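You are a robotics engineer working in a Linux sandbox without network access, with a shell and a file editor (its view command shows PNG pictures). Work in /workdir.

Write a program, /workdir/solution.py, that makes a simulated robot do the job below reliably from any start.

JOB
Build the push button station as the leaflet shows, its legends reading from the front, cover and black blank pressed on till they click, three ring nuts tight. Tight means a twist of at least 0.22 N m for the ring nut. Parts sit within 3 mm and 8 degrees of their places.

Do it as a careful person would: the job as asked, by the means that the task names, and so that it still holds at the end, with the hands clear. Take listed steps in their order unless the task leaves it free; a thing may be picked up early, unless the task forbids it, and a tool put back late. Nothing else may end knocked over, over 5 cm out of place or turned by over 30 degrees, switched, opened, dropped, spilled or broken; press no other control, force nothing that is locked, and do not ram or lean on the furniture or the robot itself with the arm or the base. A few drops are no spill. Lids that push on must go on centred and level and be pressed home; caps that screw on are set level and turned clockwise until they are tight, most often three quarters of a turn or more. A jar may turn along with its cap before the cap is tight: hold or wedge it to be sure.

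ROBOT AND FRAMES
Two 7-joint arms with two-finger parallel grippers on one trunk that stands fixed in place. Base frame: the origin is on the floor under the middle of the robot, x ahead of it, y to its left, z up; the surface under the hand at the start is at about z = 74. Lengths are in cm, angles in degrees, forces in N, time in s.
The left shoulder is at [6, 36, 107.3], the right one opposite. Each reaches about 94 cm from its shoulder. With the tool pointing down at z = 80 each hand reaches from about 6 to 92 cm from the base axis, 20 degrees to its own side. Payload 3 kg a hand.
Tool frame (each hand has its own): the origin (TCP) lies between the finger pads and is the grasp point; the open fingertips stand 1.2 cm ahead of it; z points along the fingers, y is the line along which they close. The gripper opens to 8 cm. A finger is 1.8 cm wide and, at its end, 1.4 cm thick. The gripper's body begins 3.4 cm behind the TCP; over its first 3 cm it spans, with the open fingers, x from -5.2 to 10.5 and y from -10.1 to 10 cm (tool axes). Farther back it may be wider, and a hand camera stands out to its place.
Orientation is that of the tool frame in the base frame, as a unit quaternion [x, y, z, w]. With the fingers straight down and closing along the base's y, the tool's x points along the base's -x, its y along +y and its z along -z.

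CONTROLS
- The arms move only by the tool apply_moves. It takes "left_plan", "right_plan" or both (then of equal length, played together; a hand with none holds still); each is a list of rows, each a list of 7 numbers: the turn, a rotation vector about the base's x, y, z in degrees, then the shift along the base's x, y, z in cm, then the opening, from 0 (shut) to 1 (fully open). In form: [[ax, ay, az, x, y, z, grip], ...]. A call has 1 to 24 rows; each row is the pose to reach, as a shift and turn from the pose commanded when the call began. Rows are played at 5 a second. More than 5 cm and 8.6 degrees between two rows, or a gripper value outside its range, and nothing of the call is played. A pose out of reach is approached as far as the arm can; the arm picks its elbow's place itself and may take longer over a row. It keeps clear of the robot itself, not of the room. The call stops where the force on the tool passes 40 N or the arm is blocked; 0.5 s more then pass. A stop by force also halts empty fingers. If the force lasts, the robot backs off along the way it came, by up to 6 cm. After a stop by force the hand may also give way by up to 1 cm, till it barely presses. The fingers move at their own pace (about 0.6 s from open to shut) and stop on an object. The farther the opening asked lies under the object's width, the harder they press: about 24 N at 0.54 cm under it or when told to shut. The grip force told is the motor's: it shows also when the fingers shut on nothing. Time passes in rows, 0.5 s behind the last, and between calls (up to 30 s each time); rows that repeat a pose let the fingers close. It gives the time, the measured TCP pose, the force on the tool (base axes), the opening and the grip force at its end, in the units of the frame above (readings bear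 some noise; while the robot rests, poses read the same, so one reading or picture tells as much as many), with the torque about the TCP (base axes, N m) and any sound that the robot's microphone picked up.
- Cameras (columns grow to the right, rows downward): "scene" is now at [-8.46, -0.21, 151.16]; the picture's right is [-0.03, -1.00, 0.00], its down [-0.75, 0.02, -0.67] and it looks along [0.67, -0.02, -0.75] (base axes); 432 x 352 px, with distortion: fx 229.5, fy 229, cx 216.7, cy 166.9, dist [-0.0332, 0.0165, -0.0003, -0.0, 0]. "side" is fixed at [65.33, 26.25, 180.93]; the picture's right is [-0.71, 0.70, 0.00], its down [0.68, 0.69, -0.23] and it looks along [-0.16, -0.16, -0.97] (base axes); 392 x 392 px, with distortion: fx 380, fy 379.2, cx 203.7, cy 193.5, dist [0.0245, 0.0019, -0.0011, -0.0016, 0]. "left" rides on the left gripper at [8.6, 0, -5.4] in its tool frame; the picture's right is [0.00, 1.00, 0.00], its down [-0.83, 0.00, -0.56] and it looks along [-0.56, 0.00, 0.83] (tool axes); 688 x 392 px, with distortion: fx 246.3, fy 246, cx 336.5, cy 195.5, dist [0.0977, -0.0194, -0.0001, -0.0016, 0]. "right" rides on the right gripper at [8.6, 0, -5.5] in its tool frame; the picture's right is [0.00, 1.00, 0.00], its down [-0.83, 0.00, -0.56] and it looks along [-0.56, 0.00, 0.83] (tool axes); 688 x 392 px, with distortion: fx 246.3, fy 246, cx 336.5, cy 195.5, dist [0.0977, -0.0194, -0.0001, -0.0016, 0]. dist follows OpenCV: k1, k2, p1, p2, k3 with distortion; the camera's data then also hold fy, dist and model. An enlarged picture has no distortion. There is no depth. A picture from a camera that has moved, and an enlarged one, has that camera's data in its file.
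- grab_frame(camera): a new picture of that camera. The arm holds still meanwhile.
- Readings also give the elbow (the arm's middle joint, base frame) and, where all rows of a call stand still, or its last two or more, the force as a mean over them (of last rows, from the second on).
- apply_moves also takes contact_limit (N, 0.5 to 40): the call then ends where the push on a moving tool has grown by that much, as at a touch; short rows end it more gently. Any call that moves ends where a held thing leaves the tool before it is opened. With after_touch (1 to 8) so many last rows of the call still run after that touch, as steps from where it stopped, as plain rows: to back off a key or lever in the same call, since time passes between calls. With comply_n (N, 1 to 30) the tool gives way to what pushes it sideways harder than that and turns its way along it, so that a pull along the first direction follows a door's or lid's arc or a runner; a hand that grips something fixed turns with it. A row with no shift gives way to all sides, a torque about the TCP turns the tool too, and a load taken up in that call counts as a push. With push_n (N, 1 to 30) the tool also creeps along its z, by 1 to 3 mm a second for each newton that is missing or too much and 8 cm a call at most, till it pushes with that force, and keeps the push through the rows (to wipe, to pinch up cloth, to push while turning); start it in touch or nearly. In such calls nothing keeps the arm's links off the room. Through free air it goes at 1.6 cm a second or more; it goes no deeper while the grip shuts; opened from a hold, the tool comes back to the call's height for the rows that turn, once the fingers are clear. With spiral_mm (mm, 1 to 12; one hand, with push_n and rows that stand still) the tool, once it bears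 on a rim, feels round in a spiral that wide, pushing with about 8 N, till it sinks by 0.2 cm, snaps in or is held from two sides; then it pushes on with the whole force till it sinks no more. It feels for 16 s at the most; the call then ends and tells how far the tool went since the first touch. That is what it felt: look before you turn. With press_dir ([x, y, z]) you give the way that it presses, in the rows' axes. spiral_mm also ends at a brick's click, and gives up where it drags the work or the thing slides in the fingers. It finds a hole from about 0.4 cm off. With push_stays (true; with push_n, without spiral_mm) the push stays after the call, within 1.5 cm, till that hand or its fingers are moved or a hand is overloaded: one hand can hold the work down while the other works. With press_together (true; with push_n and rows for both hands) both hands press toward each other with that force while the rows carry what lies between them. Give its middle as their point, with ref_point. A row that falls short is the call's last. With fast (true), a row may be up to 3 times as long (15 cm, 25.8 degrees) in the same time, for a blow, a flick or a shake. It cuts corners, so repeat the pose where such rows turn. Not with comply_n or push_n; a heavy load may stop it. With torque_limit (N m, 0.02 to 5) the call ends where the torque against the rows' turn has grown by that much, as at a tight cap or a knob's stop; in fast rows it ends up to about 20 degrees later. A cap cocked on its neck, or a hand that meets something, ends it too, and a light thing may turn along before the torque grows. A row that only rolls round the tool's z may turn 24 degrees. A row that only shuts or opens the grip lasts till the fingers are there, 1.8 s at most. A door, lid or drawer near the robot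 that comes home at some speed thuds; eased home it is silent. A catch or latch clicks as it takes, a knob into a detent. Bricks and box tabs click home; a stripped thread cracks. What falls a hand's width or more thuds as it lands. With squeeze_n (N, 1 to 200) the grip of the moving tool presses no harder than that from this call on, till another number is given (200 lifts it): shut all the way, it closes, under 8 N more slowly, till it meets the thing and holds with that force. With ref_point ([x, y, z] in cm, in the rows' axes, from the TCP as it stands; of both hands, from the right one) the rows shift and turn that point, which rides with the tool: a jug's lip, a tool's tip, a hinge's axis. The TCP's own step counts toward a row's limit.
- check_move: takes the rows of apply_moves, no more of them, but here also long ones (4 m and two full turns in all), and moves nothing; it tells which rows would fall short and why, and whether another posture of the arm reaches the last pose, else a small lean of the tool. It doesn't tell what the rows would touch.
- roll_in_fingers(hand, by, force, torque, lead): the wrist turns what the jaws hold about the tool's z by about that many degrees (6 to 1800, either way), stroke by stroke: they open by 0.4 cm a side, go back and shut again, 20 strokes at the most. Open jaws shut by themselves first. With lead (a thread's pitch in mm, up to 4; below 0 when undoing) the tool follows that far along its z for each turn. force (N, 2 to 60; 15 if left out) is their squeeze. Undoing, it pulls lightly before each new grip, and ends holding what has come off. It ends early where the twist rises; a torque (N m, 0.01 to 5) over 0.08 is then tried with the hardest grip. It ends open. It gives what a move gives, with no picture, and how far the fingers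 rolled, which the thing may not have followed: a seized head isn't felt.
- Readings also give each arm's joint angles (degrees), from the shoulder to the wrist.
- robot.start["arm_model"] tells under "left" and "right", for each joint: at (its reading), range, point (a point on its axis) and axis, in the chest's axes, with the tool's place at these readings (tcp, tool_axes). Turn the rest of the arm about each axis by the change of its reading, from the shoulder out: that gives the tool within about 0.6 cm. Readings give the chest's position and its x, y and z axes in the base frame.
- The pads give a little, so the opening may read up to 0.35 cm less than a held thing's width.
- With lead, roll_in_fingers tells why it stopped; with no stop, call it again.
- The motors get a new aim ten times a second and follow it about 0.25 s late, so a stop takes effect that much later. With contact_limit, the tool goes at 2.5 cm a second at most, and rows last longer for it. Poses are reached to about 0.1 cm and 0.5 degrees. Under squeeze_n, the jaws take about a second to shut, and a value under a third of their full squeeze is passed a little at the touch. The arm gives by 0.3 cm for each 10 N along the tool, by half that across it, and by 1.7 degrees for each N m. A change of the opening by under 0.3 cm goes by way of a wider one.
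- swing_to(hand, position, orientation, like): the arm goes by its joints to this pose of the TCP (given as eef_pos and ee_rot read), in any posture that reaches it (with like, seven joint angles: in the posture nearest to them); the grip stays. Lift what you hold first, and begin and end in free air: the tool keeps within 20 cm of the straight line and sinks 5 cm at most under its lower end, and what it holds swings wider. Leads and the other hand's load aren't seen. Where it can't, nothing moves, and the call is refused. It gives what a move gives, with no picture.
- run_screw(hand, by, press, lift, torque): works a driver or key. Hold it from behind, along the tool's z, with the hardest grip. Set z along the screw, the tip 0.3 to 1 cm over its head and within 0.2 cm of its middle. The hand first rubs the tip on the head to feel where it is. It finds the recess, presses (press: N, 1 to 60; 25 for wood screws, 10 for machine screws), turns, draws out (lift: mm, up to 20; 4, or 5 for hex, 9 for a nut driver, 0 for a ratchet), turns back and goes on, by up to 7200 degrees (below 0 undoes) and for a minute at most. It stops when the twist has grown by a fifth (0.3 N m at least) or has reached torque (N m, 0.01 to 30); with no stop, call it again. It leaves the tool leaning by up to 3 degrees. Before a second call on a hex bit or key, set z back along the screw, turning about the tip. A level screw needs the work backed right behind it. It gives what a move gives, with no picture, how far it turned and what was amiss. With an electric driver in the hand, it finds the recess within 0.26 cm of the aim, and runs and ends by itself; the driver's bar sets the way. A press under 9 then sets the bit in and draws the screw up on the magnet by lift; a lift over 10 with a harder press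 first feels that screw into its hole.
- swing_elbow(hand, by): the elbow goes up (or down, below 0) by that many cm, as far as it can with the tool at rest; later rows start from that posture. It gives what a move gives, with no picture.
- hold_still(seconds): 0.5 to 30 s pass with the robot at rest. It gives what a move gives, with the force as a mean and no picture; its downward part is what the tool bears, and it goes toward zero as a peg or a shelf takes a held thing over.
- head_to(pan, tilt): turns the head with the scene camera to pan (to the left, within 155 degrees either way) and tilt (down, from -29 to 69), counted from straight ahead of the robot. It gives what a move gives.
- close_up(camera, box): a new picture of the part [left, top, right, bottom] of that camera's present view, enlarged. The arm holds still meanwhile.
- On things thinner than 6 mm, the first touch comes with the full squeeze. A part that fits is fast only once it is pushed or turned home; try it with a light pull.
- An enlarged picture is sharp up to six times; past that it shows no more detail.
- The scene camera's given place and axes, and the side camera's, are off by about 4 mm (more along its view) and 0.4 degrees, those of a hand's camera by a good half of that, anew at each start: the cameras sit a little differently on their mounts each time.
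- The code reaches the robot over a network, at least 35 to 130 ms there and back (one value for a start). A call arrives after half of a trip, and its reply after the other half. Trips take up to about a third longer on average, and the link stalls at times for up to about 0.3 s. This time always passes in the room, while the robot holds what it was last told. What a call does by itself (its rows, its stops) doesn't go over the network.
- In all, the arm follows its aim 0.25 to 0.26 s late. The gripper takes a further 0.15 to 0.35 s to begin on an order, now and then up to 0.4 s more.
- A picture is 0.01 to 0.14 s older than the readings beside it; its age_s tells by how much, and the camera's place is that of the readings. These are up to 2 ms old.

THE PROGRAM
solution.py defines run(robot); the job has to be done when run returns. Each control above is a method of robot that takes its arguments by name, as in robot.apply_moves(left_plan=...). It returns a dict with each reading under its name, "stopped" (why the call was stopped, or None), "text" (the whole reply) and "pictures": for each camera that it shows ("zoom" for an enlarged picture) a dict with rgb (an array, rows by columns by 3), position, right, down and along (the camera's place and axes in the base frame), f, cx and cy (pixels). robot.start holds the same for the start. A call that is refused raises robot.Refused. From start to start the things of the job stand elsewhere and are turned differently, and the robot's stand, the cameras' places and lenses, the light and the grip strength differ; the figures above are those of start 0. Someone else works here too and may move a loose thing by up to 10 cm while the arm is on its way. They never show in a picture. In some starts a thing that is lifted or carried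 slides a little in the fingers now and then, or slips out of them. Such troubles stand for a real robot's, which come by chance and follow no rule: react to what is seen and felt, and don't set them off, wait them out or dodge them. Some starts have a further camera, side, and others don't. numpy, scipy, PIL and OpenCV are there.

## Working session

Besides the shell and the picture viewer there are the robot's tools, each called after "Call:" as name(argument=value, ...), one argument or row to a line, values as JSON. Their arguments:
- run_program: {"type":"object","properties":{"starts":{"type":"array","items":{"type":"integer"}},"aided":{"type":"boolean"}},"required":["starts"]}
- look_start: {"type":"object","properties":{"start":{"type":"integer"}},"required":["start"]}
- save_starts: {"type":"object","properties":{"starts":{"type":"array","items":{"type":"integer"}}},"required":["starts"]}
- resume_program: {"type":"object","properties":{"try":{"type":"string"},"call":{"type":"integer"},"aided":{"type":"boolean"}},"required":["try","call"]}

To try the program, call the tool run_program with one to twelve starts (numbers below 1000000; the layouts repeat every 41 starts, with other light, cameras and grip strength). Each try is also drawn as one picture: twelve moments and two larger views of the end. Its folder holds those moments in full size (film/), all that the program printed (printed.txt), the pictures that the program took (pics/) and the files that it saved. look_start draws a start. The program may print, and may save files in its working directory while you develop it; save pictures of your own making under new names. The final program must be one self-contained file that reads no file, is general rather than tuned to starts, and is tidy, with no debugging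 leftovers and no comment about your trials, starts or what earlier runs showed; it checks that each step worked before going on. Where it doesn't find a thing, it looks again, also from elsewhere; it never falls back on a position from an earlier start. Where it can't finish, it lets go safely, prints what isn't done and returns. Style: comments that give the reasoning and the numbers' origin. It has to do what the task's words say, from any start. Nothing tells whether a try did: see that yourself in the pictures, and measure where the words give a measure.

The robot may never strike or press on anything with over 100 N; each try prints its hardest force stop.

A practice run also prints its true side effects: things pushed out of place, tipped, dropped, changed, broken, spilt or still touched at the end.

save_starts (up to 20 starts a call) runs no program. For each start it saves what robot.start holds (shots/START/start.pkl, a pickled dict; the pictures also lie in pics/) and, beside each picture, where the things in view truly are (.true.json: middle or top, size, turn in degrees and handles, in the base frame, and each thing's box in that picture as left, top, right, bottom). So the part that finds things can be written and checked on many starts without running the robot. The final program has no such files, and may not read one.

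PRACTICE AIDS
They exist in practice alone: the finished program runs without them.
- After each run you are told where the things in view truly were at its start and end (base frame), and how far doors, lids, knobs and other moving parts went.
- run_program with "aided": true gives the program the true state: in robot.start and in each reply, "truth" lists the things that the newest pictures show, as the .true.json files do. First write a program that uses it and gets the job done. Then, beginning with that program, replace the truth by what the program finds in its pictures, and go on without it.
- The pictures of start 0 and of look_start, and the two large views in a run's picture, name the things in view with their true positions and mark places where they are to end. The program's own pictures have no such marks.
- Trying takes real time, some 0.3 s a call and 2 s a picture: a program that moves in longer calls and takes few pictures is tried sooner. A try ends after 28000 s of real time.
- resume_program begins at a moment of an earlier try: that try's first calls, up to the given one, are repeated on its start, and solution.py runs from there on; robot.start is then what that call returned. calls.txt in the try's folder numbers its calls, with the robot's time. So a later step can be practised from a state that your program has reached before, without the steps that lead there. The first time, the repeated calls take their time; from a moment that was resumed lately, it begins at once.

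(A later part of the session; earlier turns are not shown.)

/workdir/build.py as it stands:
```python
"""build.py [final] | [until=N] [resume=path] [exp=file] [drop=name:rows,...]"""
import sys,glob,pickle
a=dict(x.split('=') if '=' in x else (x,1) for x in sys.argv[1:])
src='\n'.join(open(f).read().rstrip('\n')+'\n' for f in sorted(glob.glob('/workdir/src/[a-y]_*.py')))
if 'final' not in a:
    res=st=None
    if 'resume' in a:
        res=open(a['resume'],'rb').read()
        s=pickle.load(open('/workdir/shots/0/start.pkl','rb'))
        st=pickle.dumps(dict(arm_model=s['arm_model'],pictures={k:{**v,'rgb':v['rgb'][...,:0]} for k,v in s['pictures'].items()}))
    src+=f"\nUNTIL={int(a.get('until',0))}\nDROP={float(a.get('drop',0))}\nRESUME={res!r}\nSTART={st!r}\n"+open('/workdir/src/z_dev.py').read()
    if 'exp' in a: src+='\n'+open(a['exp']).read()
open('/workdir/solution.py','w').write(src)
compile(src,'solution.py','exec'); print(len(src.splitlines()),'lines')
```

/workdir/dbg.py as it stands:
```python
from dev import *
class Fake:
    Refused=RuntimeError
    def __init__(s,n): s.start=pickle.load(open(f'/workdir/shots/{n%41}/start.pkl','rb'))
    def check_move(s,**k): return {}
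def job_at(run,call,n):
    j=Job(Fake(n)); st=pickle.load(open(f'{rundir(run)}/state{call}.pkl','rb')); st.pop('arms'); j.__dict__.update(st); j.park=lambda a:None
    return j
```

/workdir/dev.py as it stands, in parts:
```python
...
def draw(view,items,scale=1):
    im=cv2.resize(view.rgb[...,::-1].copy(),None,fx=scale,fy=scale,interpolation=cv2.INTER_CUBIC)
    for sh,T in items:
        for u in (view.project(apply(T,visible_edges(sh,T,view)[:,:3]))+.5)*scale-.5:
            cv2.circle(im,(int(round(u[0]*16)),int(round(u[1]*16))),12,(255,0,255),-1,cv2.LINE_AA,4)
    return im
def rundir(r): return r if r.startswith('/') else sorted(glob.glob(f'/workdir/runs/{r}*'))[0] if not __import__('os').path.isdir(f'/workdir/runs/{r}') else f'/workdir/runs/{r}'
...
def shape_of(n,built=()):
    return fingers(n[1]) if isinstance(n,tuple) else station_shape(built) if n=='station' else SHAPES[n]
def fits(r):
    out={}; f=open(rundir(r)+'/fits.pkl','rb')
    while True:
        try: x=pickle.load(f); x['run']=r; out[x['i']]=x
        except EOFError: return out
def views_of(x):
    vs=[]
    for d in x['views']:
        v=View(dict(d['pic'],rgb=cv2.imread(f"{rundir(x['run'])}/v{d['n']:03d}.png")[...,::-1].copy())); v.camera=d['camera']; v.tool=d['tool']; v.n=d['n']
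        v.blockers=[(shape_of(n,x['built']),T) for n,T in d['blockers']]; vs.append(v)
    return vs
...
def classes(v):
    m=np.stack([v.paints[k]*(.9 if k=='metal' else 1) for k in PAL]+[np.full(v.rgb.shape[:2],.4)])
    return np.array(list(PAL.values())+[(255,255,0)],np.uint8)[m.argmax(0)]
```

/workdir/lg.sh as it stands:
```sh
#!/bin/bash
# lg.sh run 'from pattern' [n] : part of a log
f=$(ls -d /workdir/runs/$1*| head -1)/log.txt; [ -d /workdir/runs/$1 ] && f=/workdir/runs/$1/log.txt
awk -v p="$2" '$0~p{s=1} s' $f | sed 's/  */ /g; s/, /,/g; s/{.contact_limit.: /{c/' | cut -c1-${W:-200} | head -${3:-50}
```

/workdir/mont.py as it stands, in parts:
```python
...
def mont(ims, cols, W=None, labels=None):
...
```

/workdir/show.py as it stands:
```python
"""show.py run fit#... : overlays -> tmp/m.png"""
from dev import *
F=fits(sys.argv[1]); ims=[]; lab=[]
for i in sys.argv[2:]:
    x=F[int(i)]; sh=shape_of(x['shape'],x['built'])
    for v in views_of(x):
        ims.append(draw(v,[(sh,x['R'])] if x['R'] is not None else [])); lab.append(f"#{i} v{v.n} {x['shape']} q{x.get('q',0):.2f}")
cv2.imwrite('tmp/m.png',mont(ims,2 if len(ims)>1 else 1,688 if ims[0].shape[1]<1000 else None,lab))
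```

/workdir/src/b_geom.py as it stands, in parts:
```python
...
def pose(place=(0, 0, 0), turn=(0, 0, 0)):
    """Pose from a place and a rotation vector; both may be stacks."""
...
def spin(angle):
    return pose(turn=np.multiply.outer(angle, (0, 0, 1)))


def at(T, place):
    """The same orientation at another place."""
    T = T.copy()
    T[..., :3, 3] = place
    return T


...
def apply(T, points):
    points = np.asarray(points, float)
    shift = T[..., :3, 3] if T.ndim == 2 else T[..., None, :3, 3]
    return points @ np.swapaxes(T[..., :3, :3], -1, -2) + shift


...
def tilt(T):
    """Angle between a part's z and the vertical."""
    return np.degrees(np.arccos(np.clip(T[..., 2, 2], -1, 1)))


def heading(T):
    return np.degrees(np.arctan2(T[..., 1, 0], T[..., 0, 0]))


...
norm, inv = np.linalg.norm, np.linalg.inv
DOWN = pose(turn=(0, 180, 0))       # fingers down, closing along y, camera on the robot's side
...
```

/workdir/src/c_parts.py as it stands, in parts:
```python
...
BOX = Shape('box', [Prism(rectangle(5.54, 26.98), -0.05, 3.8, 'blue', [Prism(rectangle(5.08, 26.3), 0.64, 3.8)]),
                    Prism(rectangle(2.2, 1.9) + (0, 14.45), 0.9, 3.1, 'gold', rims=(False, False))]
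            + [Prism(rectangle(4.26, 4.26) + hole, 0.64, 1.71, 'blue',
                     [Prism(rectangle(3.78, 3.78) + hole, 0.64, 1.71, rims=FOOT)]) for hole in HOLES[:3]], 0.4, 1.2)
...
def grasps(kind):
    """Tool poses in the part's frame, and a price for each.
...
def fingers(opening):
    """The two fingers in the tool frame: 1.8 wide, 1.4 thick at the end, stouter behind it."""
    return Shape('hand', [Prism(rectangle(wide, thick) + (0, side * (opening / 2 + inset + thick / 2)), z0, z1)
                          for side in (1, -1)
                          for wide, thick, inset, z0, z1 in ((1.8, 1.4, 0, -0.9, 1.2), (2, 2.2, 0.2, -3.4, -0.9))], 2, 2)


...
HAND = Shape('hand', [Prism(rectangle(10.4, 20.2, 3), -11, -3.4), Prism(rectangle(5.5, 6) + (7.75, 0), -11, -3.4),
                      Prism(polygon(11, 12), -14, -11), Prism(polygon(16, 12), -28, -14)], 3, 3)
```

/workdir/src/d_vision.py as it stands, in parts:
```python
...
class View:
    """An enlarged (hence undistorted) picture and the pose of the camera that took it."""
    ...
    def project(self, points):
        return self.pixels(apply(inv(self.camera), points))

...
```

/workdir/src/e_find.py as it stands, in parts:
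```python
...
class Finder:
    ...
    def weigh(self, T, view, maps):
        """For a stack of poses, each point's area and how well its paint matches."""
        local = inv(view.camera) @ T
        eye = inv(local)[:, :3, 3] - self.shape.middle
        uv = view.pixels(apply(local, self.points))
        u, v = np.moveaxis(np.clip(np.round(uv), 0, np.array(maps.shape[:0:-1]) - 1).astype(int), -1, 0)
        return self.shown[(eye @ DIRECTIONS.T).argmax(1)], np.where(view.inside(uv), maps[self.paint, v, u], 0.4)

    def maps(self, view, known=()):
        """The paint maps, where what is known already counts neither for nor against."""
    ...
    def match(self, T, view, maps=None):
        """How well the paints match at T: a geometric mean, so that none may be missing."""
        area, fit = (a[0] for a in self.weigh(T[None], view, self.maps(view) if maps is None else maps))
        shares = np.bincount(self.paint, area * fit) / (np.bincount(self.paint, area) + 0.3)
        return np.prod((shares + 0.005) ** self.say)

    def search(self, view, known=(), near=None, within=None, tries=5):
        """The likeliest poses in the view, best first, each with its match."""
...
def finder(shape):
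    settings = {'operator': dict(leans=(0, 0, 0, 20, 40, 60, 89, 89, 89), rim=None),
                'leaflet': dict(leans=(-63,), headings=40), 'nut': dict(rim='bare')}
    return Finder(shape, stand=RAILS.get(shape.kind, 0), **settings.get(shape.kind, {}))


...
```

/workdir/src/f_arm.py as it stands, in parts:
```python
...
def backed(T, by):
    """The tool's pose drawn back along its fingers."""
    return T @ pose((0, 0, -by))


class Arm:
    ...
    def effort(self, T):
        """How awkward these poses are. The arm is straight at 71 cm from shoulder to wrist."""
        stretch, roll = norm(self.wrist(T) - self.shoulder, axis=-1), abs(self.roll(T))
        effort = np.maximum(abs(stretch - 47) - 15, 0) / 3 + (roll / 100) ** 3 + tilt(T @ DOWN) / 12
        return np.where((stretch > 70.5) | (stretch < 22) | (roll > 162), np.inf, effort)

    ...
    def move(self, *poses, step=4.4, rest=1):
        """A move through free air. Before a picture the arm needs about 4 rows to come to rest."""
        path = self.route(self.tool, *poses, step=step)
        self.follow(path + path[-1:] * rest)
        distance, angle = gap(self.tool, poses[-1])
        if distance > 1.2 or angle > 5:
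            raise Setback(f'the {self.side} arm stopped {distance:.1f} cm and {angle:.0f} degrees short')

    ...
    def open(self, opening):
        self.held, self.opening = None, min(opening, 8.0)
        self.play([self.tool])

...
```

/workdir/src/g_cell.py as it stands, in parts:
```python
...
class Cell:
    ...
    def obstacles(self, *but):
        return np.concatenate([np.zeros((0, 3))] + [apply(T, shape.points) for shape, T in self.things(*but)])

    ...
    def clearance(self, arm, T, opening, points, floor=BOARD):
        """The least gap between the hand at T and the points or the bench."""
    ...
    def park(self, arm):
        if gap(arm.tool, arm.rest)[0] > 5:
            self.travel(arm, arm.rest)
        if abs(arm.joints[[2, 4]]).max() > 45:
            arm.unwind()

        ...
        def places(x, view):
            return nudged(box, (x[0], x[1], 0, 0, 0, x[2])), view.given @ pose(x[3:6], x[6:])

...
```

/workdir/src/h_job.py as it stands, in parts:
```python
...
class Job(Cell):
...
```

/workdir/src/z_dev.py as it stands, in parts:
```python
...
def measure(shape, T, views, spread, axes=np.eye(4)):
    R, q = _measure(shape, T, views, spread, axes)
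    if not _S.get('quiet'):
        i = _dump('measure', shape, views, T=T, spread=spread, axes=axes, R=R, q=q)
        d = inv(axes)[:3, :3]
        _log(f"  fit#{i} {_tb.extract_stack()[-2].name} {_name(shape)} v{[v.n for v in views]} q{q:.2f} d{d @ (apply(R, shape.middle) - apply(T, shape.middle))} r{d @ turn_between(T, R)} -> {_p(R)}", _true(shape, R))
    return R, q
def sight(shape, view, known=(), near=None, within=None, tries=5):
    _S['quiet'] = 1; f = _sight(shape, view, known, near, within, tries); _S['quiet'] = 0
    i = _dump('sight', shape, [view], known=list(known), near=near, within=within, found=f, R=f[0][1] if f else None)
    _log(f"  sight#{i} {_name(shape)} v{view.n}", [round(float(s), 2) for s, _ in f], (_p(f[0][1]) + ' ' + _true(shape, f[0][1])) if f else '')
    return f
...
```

```bash
cd /workdir; grep -E 'sight#|calib|SETBACK|plan |station' runs/021_start3/log.txt | sed 's/  */ /g' | cut -c1-170 | head -32; echo; grep -E 'sight#.*(box|station)|calib|station' runs/021_start4/log.txt | sed 's/  */ /g' | cut -c1-170 | head -9
```

```text
[8 10s] sight#1 leaflet v4 [0.65, 0.34, 0.06, 0.02] [88.12 -7.89 88.13] h3.5 t62.1 
[8 10s] sight#2 box v4 [0.51, 0.08, 0.06, 0.05] [52.35 -2.94 74.95] h-0.2 t0.0 
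[8 10s] sight#3 cover v4 [0.73] [64.7 -3.1 75.1] h-0.1 t0.2 err [-0.1 -0.1 -0.43] true y-90.0 t0
[8 10s] sight#4 white operator v4 [0.6] [38.19 13.86 74.13] h0.9 t0.9 err [ 0.03 0.06 -0.77] true y2.0 t0
[8 10s] sight#5 green operator v4 [0.57] [74.4 19.46 74.02] h-176.6 t2.6 err [-0.55 -0.19 0.02] true y3.0 t0
[8 10s] sight#6 red operator v4 [0.51] [75.43 29.6 73.96] h-125.9 t2.4 err [-0.51 -0.24 -0.05] true y145.0 t0
[8 10s] sight#7 white plate v4 [0.82, 0.08] [ 43.59 -28.06 75.65] h-0.2 t0.2 err [-0.41 -0.06 -0.11] true y-90.0 t0
[8 10s] sight#8 green plate v4 [0.57] [ 43.46 -34.97 75.77] h-0.1 t0.6 err [-0.54 0.03 0.01] true y-90.0 t0
[8 10s] sight#9 red plate v4 [0.67] [ 43.6 -21.03 75.57] h-0.8 t0.4 err [-0.4 -0.03 -0.19] true y-90.0 t0
[8 10s] sight#10 white nut v4 [0.53, 0.53, 0.52] [ 54.32 -22.46 74.8 ] h45.3 t0.4 err [-0.67 0.04 -0.1 ] true y-90.0 t0
[8 10s] sight#11 white nut v4 [0.54, 0.52, 0.31] [ 59.17 -28.59 74.97] h43.9 t0.3 err [-0.82 0.11 0.07] true y-90.0 t0
[8 10s] sight#12 white nut v4 [0.51, 0.31] [ 54.21 -34.73 74.93] h43.6 t0.3 err [-0.79 0.17 0.03] true y-90.0 t0
[8 10s] sight#13 blank v4 [0.71, 0.13, 0.12, 0.11, 0.1] [64.34 16.83 74.84] h-68.6 t0.1 err [-0.66 -0.17 0. ] true y-90.0 t0
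[11 29s] sight#14 box v5 [0.5] [52.7 -3.16 74.95] h0.1 t0.0 err [-0.3 -0.16 0.05] true y-90.0 t0
[20 42s] calib [5, 6, 7, 8] [ 0.31 0.16 -0.25 0.18 0.28 0.11 0. -0.06 0.24] q0.72
[24 52s] sight#15 box v9 [0.39] [52.99 -3.11 74.95] h-0.0 t0.0 err [-0.01 -0.11 0.05] true y-90.0 t0
[33 64s] calib [9, 10, 11, 12] [ 0.02 0.21 -0.02 0.11 -0.14 -0.52 -0.31 -0.19 0.08] q0.70
[36 68s] sight#16 white operator v13 [0.64] [38.17 13.9 74.8 ] h1.7 t0.1 err [ 0.07 0.1 -0.1 ] true y2.0 t0
[37 68s] plan right pick [38.17 13.9 79.89] y91.7 l0.1 place [52.62 6.87 80.66] y-0.0 l0.0 FINAL
[48 88s] fit#22 see_station box v[15] q0.69 d[-0.07 0.01 0.02] r[-0. -0. 0.03] -> [52.95 -2.89 74.96] h-0.0 t0.0 err [-0.05 0.11 0.06] true y-90.0 t0
[53 95s] fit#25 see_station box v[16] q0.71 d[ 0.01 -0.02 0.02] r[-0. -0. -0.14] -> [52.96 -2.91 74.92] h-0.2 t0.0 err [-0.04 0.09 0.02] true y-90.0 t0
[58 101s] fit#28 see_station box v[17] q0.67 d[-0.02 0.01 0.01] r[ 0. -0. -0.03] -> [52.93 -2.9 74.91] h-0.2 t0.0 err [-0.07 0.1 0.01] true y-90.0 t0
[61 106s] SETBACK Setback the white operator does not go in
[72 126s] sight#29 white operator v18 [] 
[79 133s] sight#30 white operator v22 [0.18, 0.12] [24.16 27.56 75.83] h45.4 t90.2 err [ 1.28 6.53 72.42] true y-53.0 t0
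[87 133s] SETBACK Setback no hand can look at [26. 25. 76.]
[98 143s] sight#31 white operator v23 [0.22] [30.14 32.32 76.13] h-136.8 t90.0 err [ 2.88 16.47 72.73] true y-53.0 t0
[98 143s] SETBACK Setback found no way to take the white operator
[106 153s] sight#32 white operator v27 [0.15, 0.1] [30.38 30.69 75.91] h68.3 t89.6 err [ 3.18 14.89 72.53] true y-53.0 t0
[114 153s] SETBACK Setback no hand can look at [28. 33. 76.]
[122 153s] SETBACK Setback no hand can look at [28. 33. 76.]
[130 153s] SETBACK Setback no hand can look at [28. 33. 76.]

[8 9s] sight#2 box v4 [0.52, 0.07] [53.41 2.05 74.95] h0.1 t0.0 
[11 27s] sight#14 box v5 [] 
[18 34s] sight#15 box v9 [0.52, 0.07] [53.41 2.04 74.95] h0.1 t0.0 
[21 42s] sight#16 box v10 [0.48] [52.96 1.92 74.95] h0.0 t0.0 err [-0.04 -0.08 0.05] true y-90.0 t0
[30 55s] calib [10, 11, 12, 13] [ 0.08 0.23 -0.21 0. 0.15 -0.26 -0.02 0.14 0.26] q0.71
[34 65s] sight#17 box v14 [] 
[41 72s] sight#18 box v18 [0.52, 0.07] [53.41 2.05 74.95] h0.1 t0.0 
[44 79s] sight#19 box v19 [0.27] [53.02 2.02 74.95] h179.8 t0.0 err [ 0.02 -1.98 0.05] true y-90.0 t0
[53 92s] calib [19, 20, 21, 22] [ 0. -0.09 0.09 -0.01 -0.07 0.04 0.1 -0.04 -0.02] q0.60
```

```bash
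cd /workdir; W=260 ./lg.sh 021_start7 'FASTEN white nut' 14; W=260 ./lg.sh 021_start2 'FASTEN white nut' 5; echo; ./lg.sh 021_start1 'INSERT white op' 16;  echo; ./lg.sh 021_start6 'INSERT white pl' 16
```

```text
[229 359s] FASTEN white nut right (wall 373)
[230 361s] fasten.press r 6 {'push_n': 4} [47.55 -8.29 81.81] y0.1 l0.2 F [-1.3,0.0,3.5] Tz -0.01 w 3.73 
[231 430s] roll 1500 [47.58,-8.25,81.51] {'stopped': None,'t': 430.0,'fingers rolled': 1010.0,'strokes': 7} w 5.77
[232 432s] let_go.open r 1 [47.58 -8.26 81.51] y-111.8 l0.8 F [0.7,0.0,0.5] Tz 0.01 w 5.86 
[233 433s] fasten.let_go r 5 [47.44 -8.28 84.95] y-111.8 l0.8 F [-0.3,-0.3,0.8] Tz 0.02 w 5.86 
[234 435s] let_go.move r 4 [47.5 -8.35 88.01] y-111.8 l0.8 F [-0.9,1.1,0.8] Tz -0.02 w 5.86 
[234 435s] SETBACK Setback the white nut did not get tight
[234 435s] FREE_HANDS (wall 478)
[234 435s] FIT white nut (wall 478)
[234 435s] LOCATE white nut (wall 478)
[235 435s] check right hand would fall short: row 1,2,3 (row 1: joint 7 at its end (1 is at the shoulder); short by 0.7 cm and 40.0 degrees; another posture of the arm reaches the last pose)
[236 435s] check right hand would fall short: row 1,2,3 (row 1: joint 7 at its end (1 is at the shoulder); short by 1.1 cm and 54.0 degrees; another posture of the arm reaches the last pose)
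[237 435s] check right hand would fall short: row 1,2,3 (row 1: joint 7 at its end (1 is at the shoulder); short by 0.7 cm and 45.0 degrees; another posture of the arm reaches the last pose)
[238 435s] check right hand would fall short: row 1,2,3 (row 1: joint 7 at its end (1 is at the shoulder); short by 1.0 cm and 47.0 degrees; another posture of the arm reaches the last pose)
[257 413s] FASTEN white nut right (wall 411)
[258 415s] fasten.press r 6 {'push_n': 4} [47.43 1.71 81.79] y44.8 l0.4 F [-0.6,0.5,6.2] Tz -0.03 w 3.75 {'heard': 'pop'}
[259 481s] roll 1500 [47.48,1.73,81.51] {'stopped': None,'t': 480.7,'heard': 'snap','fingers rolled': 1040.0,'strokes': 7} w 5.76
[260 482s] let_go.open r 1 [47.48 1.73 81.51] y-94.8 l0.3 F [-0.2,0.5,-0.4] Tz -0.01 w 5.87 
[261 484s] fasten.let_go r 5 [47.48 1.73 85.05] y-94.8 l0.3 F [-0.8,-0.6,-0.5] Tz 0.01 w 5.87 

[64 111s] INSERT white operator (wall 119)
[65 112s] lift.move l 3 [51.45 36.59 81.47] y-2.7 l0.3 F [-0.3,0.8,-1.0] Tz -0.02 w 2.92 
[67 115s] carry.move l 17 [55.27 19.2 84.03] y-0.7 l0.5 F [-0.8,-0.7,1.7] Tz 0.02 w 0.01 STOP row 11 (left hand): the held thing left the tool 
[67 115s] SETBACK Setback the white operator slipped out of the fingers
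[67 115s] FREE_HANDS (wall 123)
[68 116s] free_hands.open l 1 [55.26 19.24 83.89] y-0.5 l0.5 F [-0.2,0.2,0.1] Tz -0.02 w 1.01 
[69 119s] free_hands l 6 {c15} [55.26 19.35 89.95] y-0.5 l0.5 F [0.0,-0.2,-0.4] Tz 0.0 w 1.01 
[69 119s] FIT white operator (wall 125)
[69 119s] LOCATE white operator (wall 125)
[71 121s] travel.move l 5 [51.96 19.35 90.1 ] y-0.1 l0.3 F [-0.9,-0.6,0.3] Tz 0.01 w 1.01 J [18,6,2,139,0,35,20] 
[72 121s] picture v25 tool differs [ 0. -0.04 -0. ] 0.10
[72 121s] sight#24 white operator v25 [0.57] [55.39 27.9 76.54] h-91.7 t87.6 err [ 0.07 0.21 -0.12] true y-95.0 t88
[72 121s] fit#25 see_neighbours blank v[25] q0.75 d[ 0.74 -0.21 0.05] r[ 0.01 0.05 -1.29] -> [61.92 18.17 74.9 ] h117.4 t0.0 err [0.02 0.07 0.06] true y-52.0 t0
[72 121s] fit#26 see_neighbours green operator v[25] q0.71 d[ 0.25 -0.2 0.31] r[ 0.8 -0.51 -0.51] -> [48.86 20.5 75.11] h-159.8 t3.6 err [-0.02 0.09 0.2 ] true y-69.0 t0
[72 121s] CHOOSE white operator left (wall 127)
[72 121s] SETBACK Setback found no way to take the white operator
```

```bash
cd /workdir; ./lg.sh 021_start3 'INSERT white op' 36 | grep -v best_fit | cut -c1-190; echo; ./lg.sh 021_start6 'FIT white pl' 40 | grep -E 'plan|sight|carry|SETB|check' | cut -c1-220; ./py show.py 021_start4 14 17 19 16
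```

```text
[43 79s] INSERT white operator (wall 94)
[44 81s] lift.move r 3 [38.01 13.81 82.41] y92.1 l0.3 F [-0.9,-0.1,-0.4] Tz 0.02 w 2.31 
[46 86s] carry.move r 24 [50.09 7.33 86.6 ] y4.1 l0.4 F [-1.2,-0.1,-1.0] Tz 0.03 w 2.31 
[47 88s] carry.move r 5 [52.63 6.85 86.7 ] y-0.3 l0.3 F [0.9,0.4,-1.4] Tz 0.01 w 2.31 
[48 88s] fit#22 see_station box v[15] q0.69 d[-0.07 0.01 0.02] r[-0. -0. 0.03] -> [52.95 -2.89 74.96] h-0.0 t0.0 err [-0.05 0.11 0.06] true y-90.0 t0
[49 89s] lower.move r 3 [51.84 6.83 86.71] y2.3 l11.4 F [0.7,0.1,-0.8] Tz 0.0 w 2.31 
[50 92s] lower.feel r 12 {c4} [51.84 6.8 83.64] y2.2 l11.9 F [-1.0,0.0,-0.7] Tz -0.01 w 2.31 STOP row 10 (right hand): contact 
[51 94s] insert.move r 5 [51.83 6.83 86.22] y2.2 l11.8 F [-0.5,0.3,-1.9] Tz 0.0 w 2.31 
[52 95s] carry.move r 5 [51.82 6.82 86.7 ] y2.2 l11.8 F [0.7,0.8,-1.0] Tz -0.01 w 2.31 
[53 95s] picture v16 tool differs [ 0.02 -0. 0.03] 0.07
[53 95s] fit#25 see_station box v[16] q0.71 d[ 0.01 -0.02 0.02] r[-0. -0. -0.14] -> [52.96 -2.91 74.92] h-0.2 t0.0 err [-0.04 0.09 0.02] true y-90.0 t0
[54 96s] lower.move r 2 [52.44 6.82 86.73] y2.7 l18.2 F [0.0,0.2,-1.3] Tz 0.0 w 2.31 
[55 98s] lower.feel r 11 {c4} [52.45 6.75 85.45] y2.7 l18.2 F [-0.8,-0.8,-0.3] Tz 0.03 w 2.31 STOP row 5 (right hand): contact 
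[56 100s] insert.move r 5 [52.43 6.79 88.04] y2.7 l18.2 F [0.4,0.1,-1.2] Tz -0.01 w 2.31 
[57 101s] carry.move r 5 [52.46 6.81 87.14] y2.7 l18.2 F [-0.5,-0.6,-0.7] Tz -0.02 w 2.31 
[58 101s] fit#28 see_station box v[17] q0.67 d[-0.02 0.01 0.01] r[ 0. -0. -0.03] -> [52.93 -2.9 74.91] h-0.2 t0.0 err [-0.07 0.1 0.01] true y-90.0 t0
[59 103s] lower.move r 2 [52.01 6.84 87.15] y3.0 l24.7 F [-0.9,1.1,-1.9] Tz 0.03 w 2.31 
[60 105s] lower.feel r 10 {c4} [52.01 6.88 85.23] y3.0 l24.7 F [0.0,-0.2,-1.0] Tz -0.02 w 2.31 STOP row 7 (right hand): contact 
[61 106s] insert.move r 5 [52.03 6.84 87.88] y3.0 l24.6 F [0.1,0.1,0.1] Tz 0.05 w 2.31 
[61 106s] SETBACK Setback the white operator does not go in
[61 106s] FREE_HANDS (wall 120)
[61 106s] PUT_DOWN right (wall 120)
[62 107s] lift.move r 3 [52.05 6.85 90.28] y3.0 l24.6 F [0.1,-0.1,-1.4] Tz 0.0 w 2.31 
[64 113s] carry.move r 24 [38.11 13.35 84.09] y95.6 l24.6 F [0.7,-0.1,-1.2] Tz 0.01 w 2.31 
[65 115s] carry.move r 5 [38.1 13.36 83.87] y95.6 l24.5 F [0.2,-0.3,-0.5] Tz 0.01 w 2.31 
[66 117s] put_down.feel r 15 {c3} [38.1 13.32 82.35] y95.6 l24.5 F [0.1,0.5,-0.6] Tz -0.03 w 2.31 STOP row 8 (right hand): contact 
[67 118s] let_go.open r 1 [38.1 13.32 82.35] y95.6 l24.5 F [-0.1,0.3,-0.4] Tz 0.02 w 3.58 
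[68 120s] put_down.let_go r 5 [38.03 11.89 85.43] y95.6 l24.5 F [0.1,0.0,-0.1] Tz 0.0 w 3.58 {'heard': 'thud'}
[69 121s] let_go.move r 4 [38.03 10.62 88.14] y95.6 l24.5 F [1.0,-0.4,-0.2] Tz -0.02 w 3.58 
[69 121s] FIT white operator (wall 132)

[145 230s] sight#58 white plate v29 [0.78] [ 34.01 -37.93 75.87] h0.1 t0.1 err [0.01 0.07 0.11] true y-90.0 t0
[146 230s] plan right pick [ 34.01 -37.93 77.34] y0.1 l19.9 place [37. 9. 76.38] y120.0 l20.0 STOPOVER
[156 247s] carry.move r 24 [32.8 -4.59 82.06] y65.0 l10.0 F [0.3,0.4,0.0] Tz 0.01 w 0.0 STOP row 16 (right hand): the held thing left the tool 
[156 247s] SETBACK Setback the white plate slipped out of the fingers
[163 267s] sight#66 white plate v31 [0.76] [32.94 -5.26 74.99] h61.9 t0.2 err [-0.06 -0.06 0.13] true y-28.0 t0
[163 267s] SETBACK Setback found no way to take the white plate
```

View /workdir/tmp/m.png

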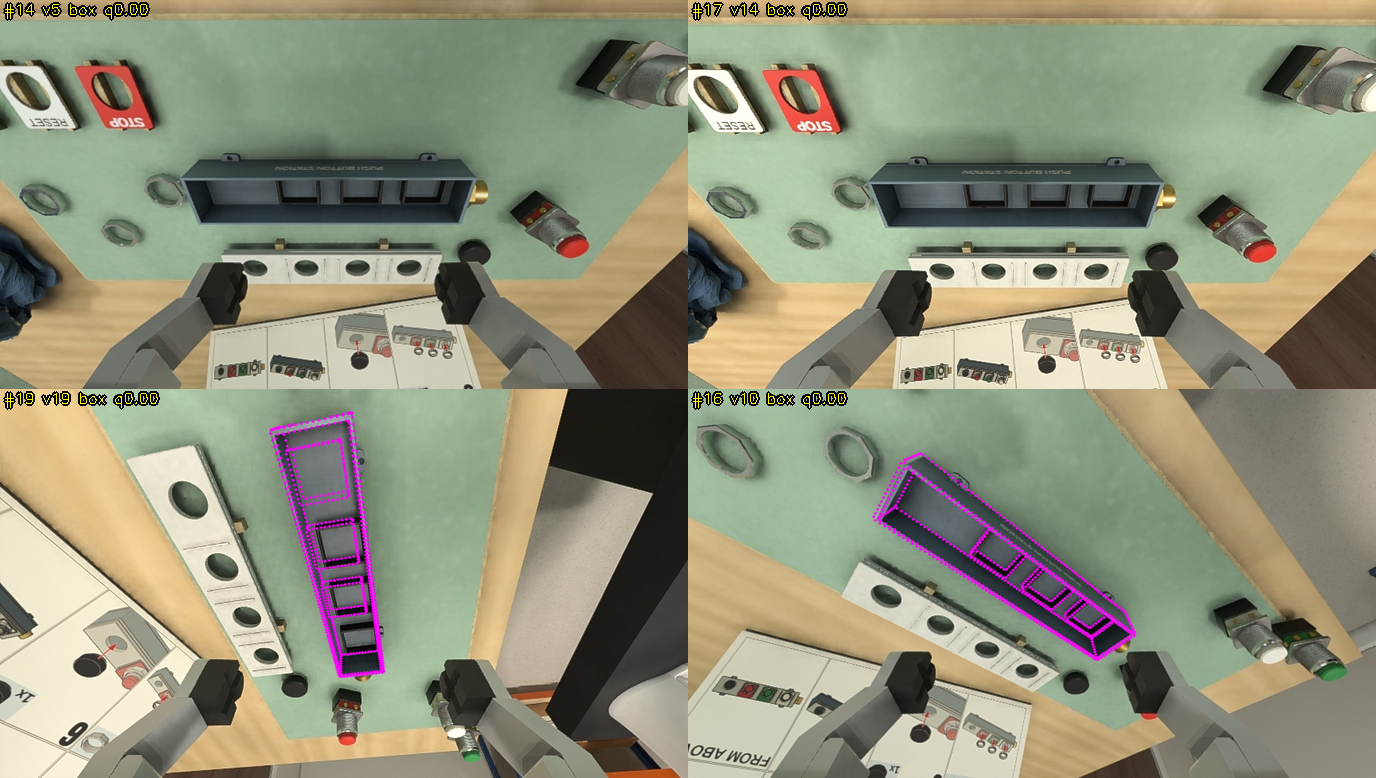

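```bash
cd /workdir; cat > t.py <<'E'
from dbg import *
F=fits('021_start4'); x=F[14]; v=views_of(x)[0]; known=[(shape_of(n),T) for n,T in x['known']]
f=finder(BOX); maps=f.maps(v,known); print(f.names,f.say)
T=pose((53,2,74.9)); print('match',f.match(T,v,maps),[ (round(m,2),T[:3,3]) for m,T in f.search(v,known,x['near'],14)])
ar,fit=(a[0] for a in f.weigh(T[None],v,maps)); print(np.bincount(f.paint,ar*fit)/np.bincount(f.paint,ar))
cv2.imwrite('tmp/m.png',mont([classes(v),(v.bench*255).astype(np.uint8)[...,None].repeat(3,2)],2,688))
j=job_at('021_start6',159,6) if 0 else None
import os
st=sorted(int(f[5:-4]) for f in os.listdir(rundir('021_start6')) if f.startswith('state')); print(st)
j=job_at('021_start6',[s for s in st if s>156][0],6); name='white plate'; T=j.places[name]=pose((32.94,-5.26,74.99),(0,0,62))
holds,pr=grasps('plate'); pts=j.obstacles(name)
for a in j.arms:
    print(a.side,a.effort(T@holds).round(1),np.round([j.clearance(a,T@h,5.6,pts,74.9) for h in holds],1))
print(np.round(tilt(holds@DOWN)),holds[:,2,3])
E
./py t.py; grep -h 'best_fit.*operator v\[15\]' runs/021_start3/log.txt | sed 's/  */ /g' | cut -c1-190; cat > slides.py <<'E'
import glob,re,sys
for f in sorted(glob.glob('/workdir/runs/0[12][0-9]_*/log.txt')):
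    L=open(f).read().split('\n')
    for i,l in enumerate(L):
        if 'see_station' in l and 'best_fit' in L[i-1]:
            d=[float(x) for x in re.search(r' d\[(.*?)\]',L[i-1]).group(1).split()]
            if abs(d[2])>.3 or abs(d[0])>.35: print(f.split('/')[3],re.sub(' +',' ',L[i-1])[:170])
E
python3 slides.py | head -20
```

```text
['blue' 'gold' 'ground'] [0.627 0.13  0.242]
match 0.6569391254364929 [(np.float64(0.48), array([53.243,  2.52 , 74.95 ])), (np.float64(0.02), array([42.912,  2.439, 74.95 ])), (np.float64(0.02), array([44.208,  1.192, 74.95 ]))]
[0.904 0.117 0.73 ]
[33, 61, 85, 113, 142, 158, 163, 173, 183, 194]
left [inf inf 0.  0.  5.5 5.5 1.7 1.7 6.3 6.3 2.9 2.9 inf inf 1.7 1.7 inf inf 2.9 2.9] [-1.5 -1.2 -1.5 -1.2 -2.6 -2.4 -1.5 -1.1 -3.9 -3.8 -1.5 -0.8 -1.5 -1.1 -2.6 -2.4 -2.4 -1.9 -3.9 -3.8]
right [0.  0.  3.3 3.3 1.7 1.7 5.9 6.  3.  3.  7.5 7.6 2.5 2.6 4.8 4.8 3.9 4.  6.  6. ] [-1.5 -1.2 -1.5 -1.2 -2.6 -2.4 -1.5 -1.1 -3.9 -3.8 -1.5 -0.8 -1.5 -1.1 -2.6 -2.4 -2.4 -1.9 -3.9 -3.8]
[ 0.  0.  0.  0. 20. 20. 20. 20. 35. 35. 35. 35. 20. 20. 20. 20. 35. 35. 35. 35.] [0.75  1.24  0.75  1.24  0.985 1.475 0.985 1.475 1.049 1.539 1.049 1.539 0.985 1.475 0.985 1.475 1.049 1.539 1.049 1.539]
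[48 88s] fit#20 best_fit white operator v[15] q0.21 d[0.19 0.05 0.01] r[-0.07 0.01 2.38] -> [52.49 6.93 81.64] h-92.6 t0.3 err [-0.13 0.02 2.34] true y-93.0 t0
[48 88s] fit#21 best_fit white operator v[15] q0.29 d[-0.33 0.05 0.21] r[-0.2 12.08 2.32] -> [52.3 6.95 81.5 ] h-92.6 t11.9 err [0.39 0.01 2.13] true y-93.0 t0
021_start2 [199 330s] fit#82 best_fit green plate v[37] q0.76 d[ 0.01 -0.04 0.33] r[0.17 2.16 0.2 ] -> [47.99 -4.94 84.94] h-0.3 t1.7 err [-0. -0.04 0.08] true y-90.0 t2
021_start3 [53 95s] fit#24 best_fit white operator v[16] q0.36 d[0.92 0.05 0.29] r[-0.42 6.47 0.59] -> [51.37 6.91 81.13] h-90.6 t6.4 err [-0.86 0.1 1.71] true y-90.0 t12
021_start3 [58 101s] fit#27 best_fit white operator v[17] q0.34 d[ 0.24 -0.02 0.91] r[-0.56 6.3 0.58] -> [52.29 6.88 80.62] h-90.8 t6.3 err [-1.04 0.06 0.6 ] true y-90.0 t18
021_start7 [198 312s] fit#89 best_fit red plate v[39] q0.78 d[0.03 0.05 0.6 ] r[ 0.05 1.81 -0.45] -> [ 47.89 -21.1 84.79] h0.5 t1.7 err [-0.1 0.1 0.03] true y-90.0 t2
```

View /workdir/tmp/m.png

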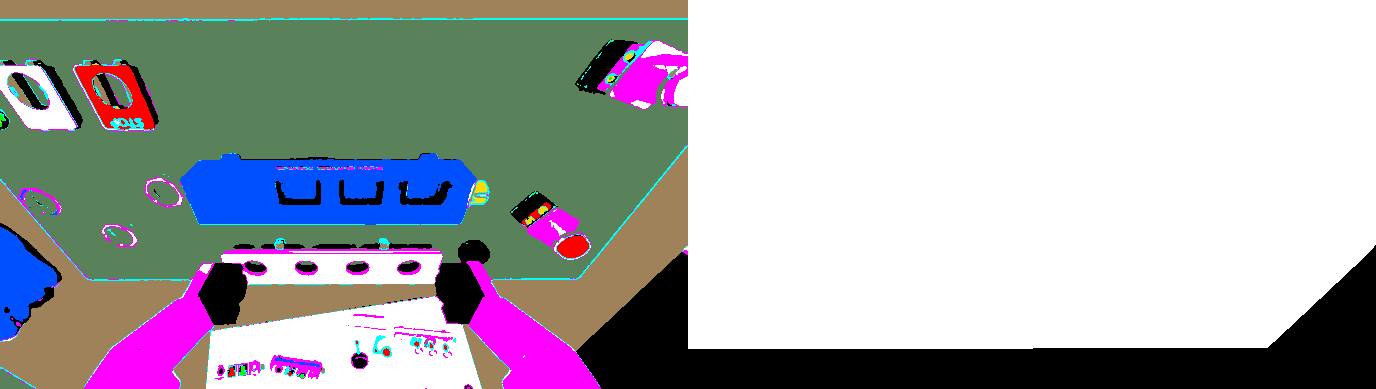

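```bash
cd /workdir; cat > t.py <<'E'
from dbg import *
F=fits('021_start4'); ims=[]
for i in (14,17,19):
    x=F[i]; v=views_of(x)[0]; known=[(shape_of(n),T) for n,T in x['known']]
    f=finder(BOX); maps=f.maps(v,known)
    print([(round(m,2),T[:3,3],round(heading(T))) for m,T in f.search(v,known,x['near'],14)][:2],[(round(m,2),round(heading(T))) for m,T in sight(BOX,v,known,x['near'],14)])
    T,q=measure(BOX,pose((53,2,74.9)),[v],(.4,.4,.01,.01,.01,1.5)); ar,fit=(a[0] for a in f.weigh(T[None],v,maps)); print(q,np.bincount(f.paint,ar*fit)/np.bincount(f.paint,ar),np.bincount(f.paint,ar))
    im=draw(v,[(BOX,T)],3); P=v.project(apply(T,f.points[(f.paint==1)&(ar>0)]))*3
    for p in P: cv2.circle(im,tuple(int(k) for k in p),2,(0,0,255),-1)
    c=P.mean(0).astype(int); ims.append(im[max(c[1]-150,0):c[1]+150,c[0]-150:c[0]+150])
cv2.imwrite('tmp/m.png',np.hstack([cv2.resize(i,(300,300)) for i in ims]))
E
./py t.py; cat > tmp/e2.py <<'E'
def _run(robot):
    j=Job(robot); a=j.arms[1]; j.park(j.arms[0]); ims=[]
    robot.head_to(pan=0,tilt=35)
    for R in (pose(turn=(0,-35,0))@DOWN, pose(turn=(0,-35,0))@spin(90)@DOWN):
        a.opening=5; a.move(at(R,(62,-3,100)),rest=4)
        w=robot.close_up(camera='scene',box=[0,0,432,352])['pictures']['zoom']; uv=View(w).project([backed(a.tool,6)[:3,3]])[0]*432/w['rgb'].shape[1]
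        v=View(robot.close_up(camera='scene',box=[float(uv[0]-55),float(uv[1]-45),float(uv[0]+55),float(uv[1]+45)])['pictures']['zoom'])
        im=cv2.resize(v.rgb[...,::-1],None,fx=1.5,fy=1.5)
        for sh in (HAND,fingers(5.0)):
            for p in sh.prisms[:4 if sh is not HAND else 2]:
                for z in (p.z0,p.z1): cv2.polylines(im,[(v.project(apply(a.tool,np.c_[p.outline,np.full(len(p.outline),z)]))*1.5).astype(np.int32)],True,(255,0,255),1)
        ims.append(im)
    cv2.imwrite('hand.png',np.hstack(ims))
E
python3 build.py exp=tmp/e2.py
```

```text
[(np.float64(0.48), array([53.243,  2.52 , 74.95 ]), -180), (np.float64(0.02), array([42.912,  2.439, 74.95 ]), 2)] [(np.float64(0.4), 0)]
0.6317892514266967 [0.895 0.108 0.731] [50.881  5.842 49.411]
[(np.float64(0.02), array([42.745,  1.493, 74.95 ]), 1), (np.float64(0.02), array([43.827,  1.54 , 74.95 ]), 1)] []
0.6873001773438805 [0.908 0.265 0.712] [50.881  5.842 49.411]
[(np.float64(0.31), array([53.221,  2.519, 74.95 ]), 180), (np.float64(0.08), array([51.266, -8.407, 74.95 ]), 79)] [(np.float64(0.27), 180)]
0.7738858643929172 [0.542 0.    0.661] [25.481  3.47  87.786]
1571 lines
```

View /workdir/tmp/m.png

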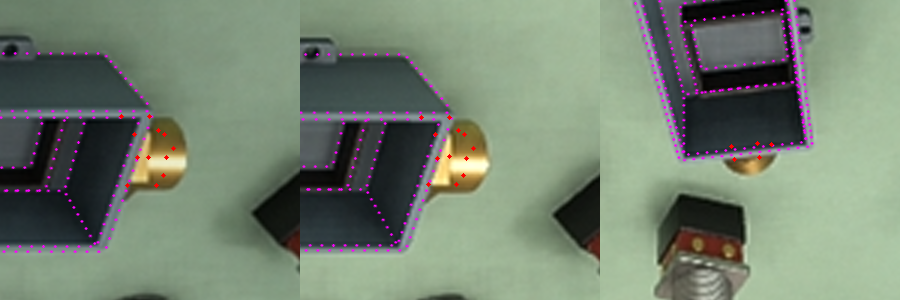

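Call:
run_program(
  starts=[4],
  aided=true,
)

```text
start 4: the program ran to its end; ended at 10 s after 8 calls; force stops 0; side effects: none; picture: runs/022_start4/film.png
truly, at the start (base frame, cm): white button operator middle [41.9, 25.6, 78.3], turned 163.0 degrees; white legend plate middle [44.0, -23.0, 75.9], turned -90.0 degrees; green button operator middle [39.0, 33.7, 78.3], turned -31.0 degrees; green legend plate middle [44.0, -30.0, 75.9], turned -90.0 degrees; red button operator middle [56.4, 25.3, 78.3], turned 151.0 degrees; red legend plate middle [44.0, -16.0, 75.9], turned -90.0 degrees; station cover middle [64.8, 2.0, 76.5], turned -90.0 degrees; ring nut middle [53.8, -15.9, 75.4], turned 14.0 degrees; ring nut middle [60.0, -23.7, 75.4], turned -90.0 degrees; ring nut middle [55.0, -29.9, 75.4], turned -90.0 degrees; black hole blank middle [63.2, 20.1, 75.7], turned -4.0 degrees; station box middle [53.0, 3.0, 76.8], turned -90.0 degrees; green kit board middle [54.0, 2.0, 75.0], turned -90.0 degrees; leaflet middle [88.3, 2.7, 87.3], turned -75.0 degrees
truly, at the end (base frame, cm): white button operator middle [41.9, 25.6, 78.3], turned 163.0 degrees; white legend plate middle [44.0, -23.0, 75.9], turned -90.0 degrees; green button operator middle [39.0, 33.7, 78.3], turned -31.0 degrees; green legend plate middle [44.0, -30.0, 75.9], turned -90.0 degrees; red button operator middle [56.4, 25.3, 78.3], turned 151.0 degrees; red legend plate middle [44.0, -16.0, 75.9], turned -90.0 degrees; station cover middle [64.8, 2.0, 76.5], turned -90.0 degrees; ring nut middle [53.8, -15.9, 75.4], turned 14.0 degrees; ring nut middle [60.0, -23.7, 75.4], turned -90.0 degrees; ring nut middle [55.0, -29.9, 75.4], turned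 -90.0 degrees; black hole blank middle [63.2, 20.1, 75.7], turned -4.0 degrees; station box middle [53.0, 3.0, 76.8], turned -90.0 degrees; green kit board middle [54.0, 2.0, 75.0], turned -90.0 degrees; leaflet middle [88.3, 2.7, 87.3], turned -75.0 degrees
t 10.2 wall 7
```

View /workdir/runs/022_start4/hand.png

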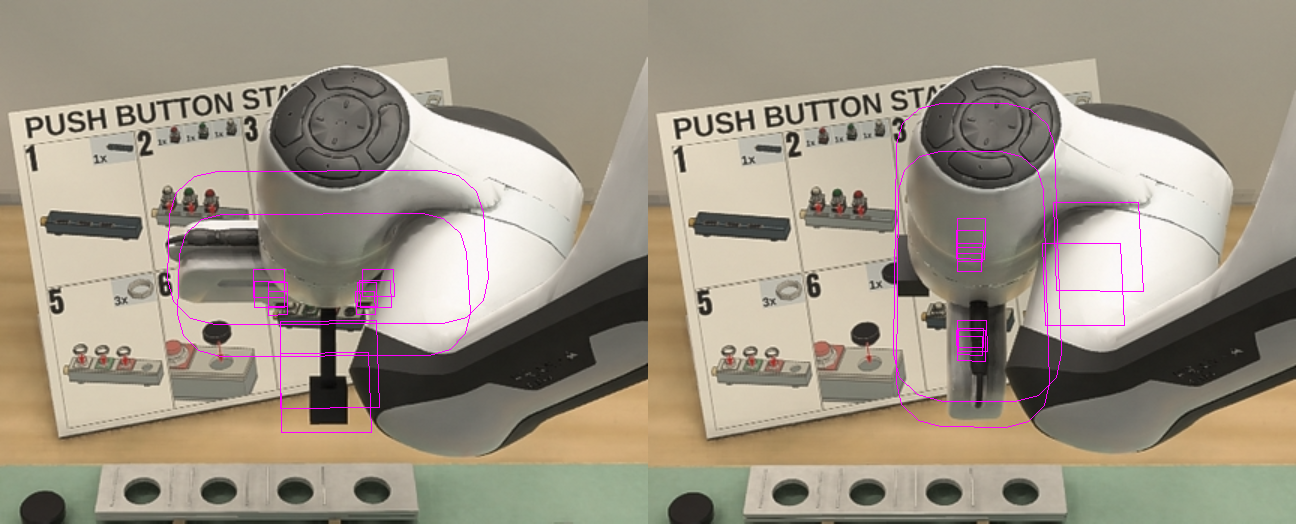

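```bash
cd /workdir; cat > tmp/e2.py <<'E'
def _run(robot):
    j=Job(robot); a=j.arms[1]; j.park(j.arms[0]); ims=[]
    robot.head_to(pan=0,tilt=35)
    for yaw in (35,125):
        R=pose(turn=(88,0,0))@spin(yaw)@DOWN
        a.opening=5
        try: a.move(at(R,(48,6,112)),rest=4)
        except Setback as e: print(e)
        w=robot.close_up(camera='scene',box=[0,0,432,352])['pictures']['zoom']; uv=View(w).project([backed(a.tool,6)[:3,3]])[0]*432/w['rgb'].shape[1]
        v=View(robot.close_up(camera='scene',box=[float(uv[0]-55),float(uv[1]-45),float(uv[0]+55),float(uv[1]+45)])['pictures']['zoom'])
        im=cv2.resize(v.rgb[...,::-1],None,fx=1.5,fy=1.5)
        eye=apply(inv(a.tool),v.camera[:3,3]); print(eye); ax=0 if abs(eye[0])<abs(eye[1]) else 1
        for u in range(-12,13,2):
            for z in range(-14,3,2):
                p=[0,0,z]; p[ax]=u; q=(v.project(apply(a.tool,[p]))[0]*1.5).astype(int)
                cv2.circle(im,tuple(map(int,q)),3 if u==0 or z==0 else 2,(255,0,255) if u%10 and z%10 else (0,0,255),-1)
                if z==2: cv2.putText(im,'xy'[ax]+str(u),(int(q[0])+5,int(q[1])),0,.45,(255,0,0))
        ims.append(im)
    cv2.imwrite('hand.png',np.hstack(ims))
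E
python3 build.py exp=tmp/e2.py
```

```text
1577 lines
```

Call:
run_program(
  starts=[4],
)

```text
start 4: the program ran to its end; ended at 13 s after 8 calls; force stops 0; side effects: none; picture: runs/023_start4/film.png
truly, at the start (base frame, cm): white button operator middle [41.9, 25.6, 78.3], turned 163.0 degrees; white legend plate middle [44.0, -23.0, 75.9], turned -90.0 degrees; green button operator middle [39.0, 33.7, 78.3], turned -31.0 degrees; green legend plate middle [44.0, -30.0, 75.9], turned -90.0 degrees; red button operator middle [56.4, 25.3, 78.3], turned 151.0 degrees; red legend plate middle [44.0, -16.0, 75.9], turned -90.0 degrees; station cover middle [64.8, 2.0, 76.5], turned -90.0 degrees; ring nut middle [53.8, -15.9, 75.4], turned 14.0 degrees; ring nut middle [60.0, -23.7, 75.4], turned -90.0 degrees; ring nut middle [55.0, -29.9, 75.4], turned -90.0 degrees; black hole blank middle [63.2, 20.1, 75.7], turned -4.0 degrees; station box middle [53.0, 3.0, 76.8], turned -90.0 degrees; green kit board middle [54.0, 2.0, 75.0], turned -90.0 degrees; leaflet middle [88.3, 2.7, 87.3], turned -75.0 degrees
truly, at the end (base frame, cm): white button operator middle [41.9, 25.6, 78.3], turned 163.0 degrees; white legend plate middle [44.0, -23.0, 75.9], turned -90.0 degrees; green button operator middle [39.0, 33.7, 78.3], turned -31.0 degrees; green legend plate middle [44.0, -30.0, 75.9], turned -90.0 degrees; red button operator middle [56.4, 25.3, 78.3], turned 151.0 degrees; red legend plate middle [44.0, -16.0, 75.9], turned -90.0 degrees; station cover middle [64.8, 2.0, 76.5], turned -90.0 degrees; ring nut middle [53.8, -15.9, 75.4], turned 14.0 degrees; ring nut middle [60.0, -23.7, 75.4], turned -90.0 degrees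; ring nut middle [55.0, -29.9, 75.4], turned -90.0 degrees; black hole blank middle [63.2, 20.1, 75.7], turned -4.0 degrees; station box middle [53.0, 3.0, 76.8], turned -90.0 degrees; green kit board middle [54.0, 2.0, 75.0], turned -90.0 degrees
[22.14 65.27 -7.59]
[-65.33  22.    -7.58]
t 12.6 wall 8
```

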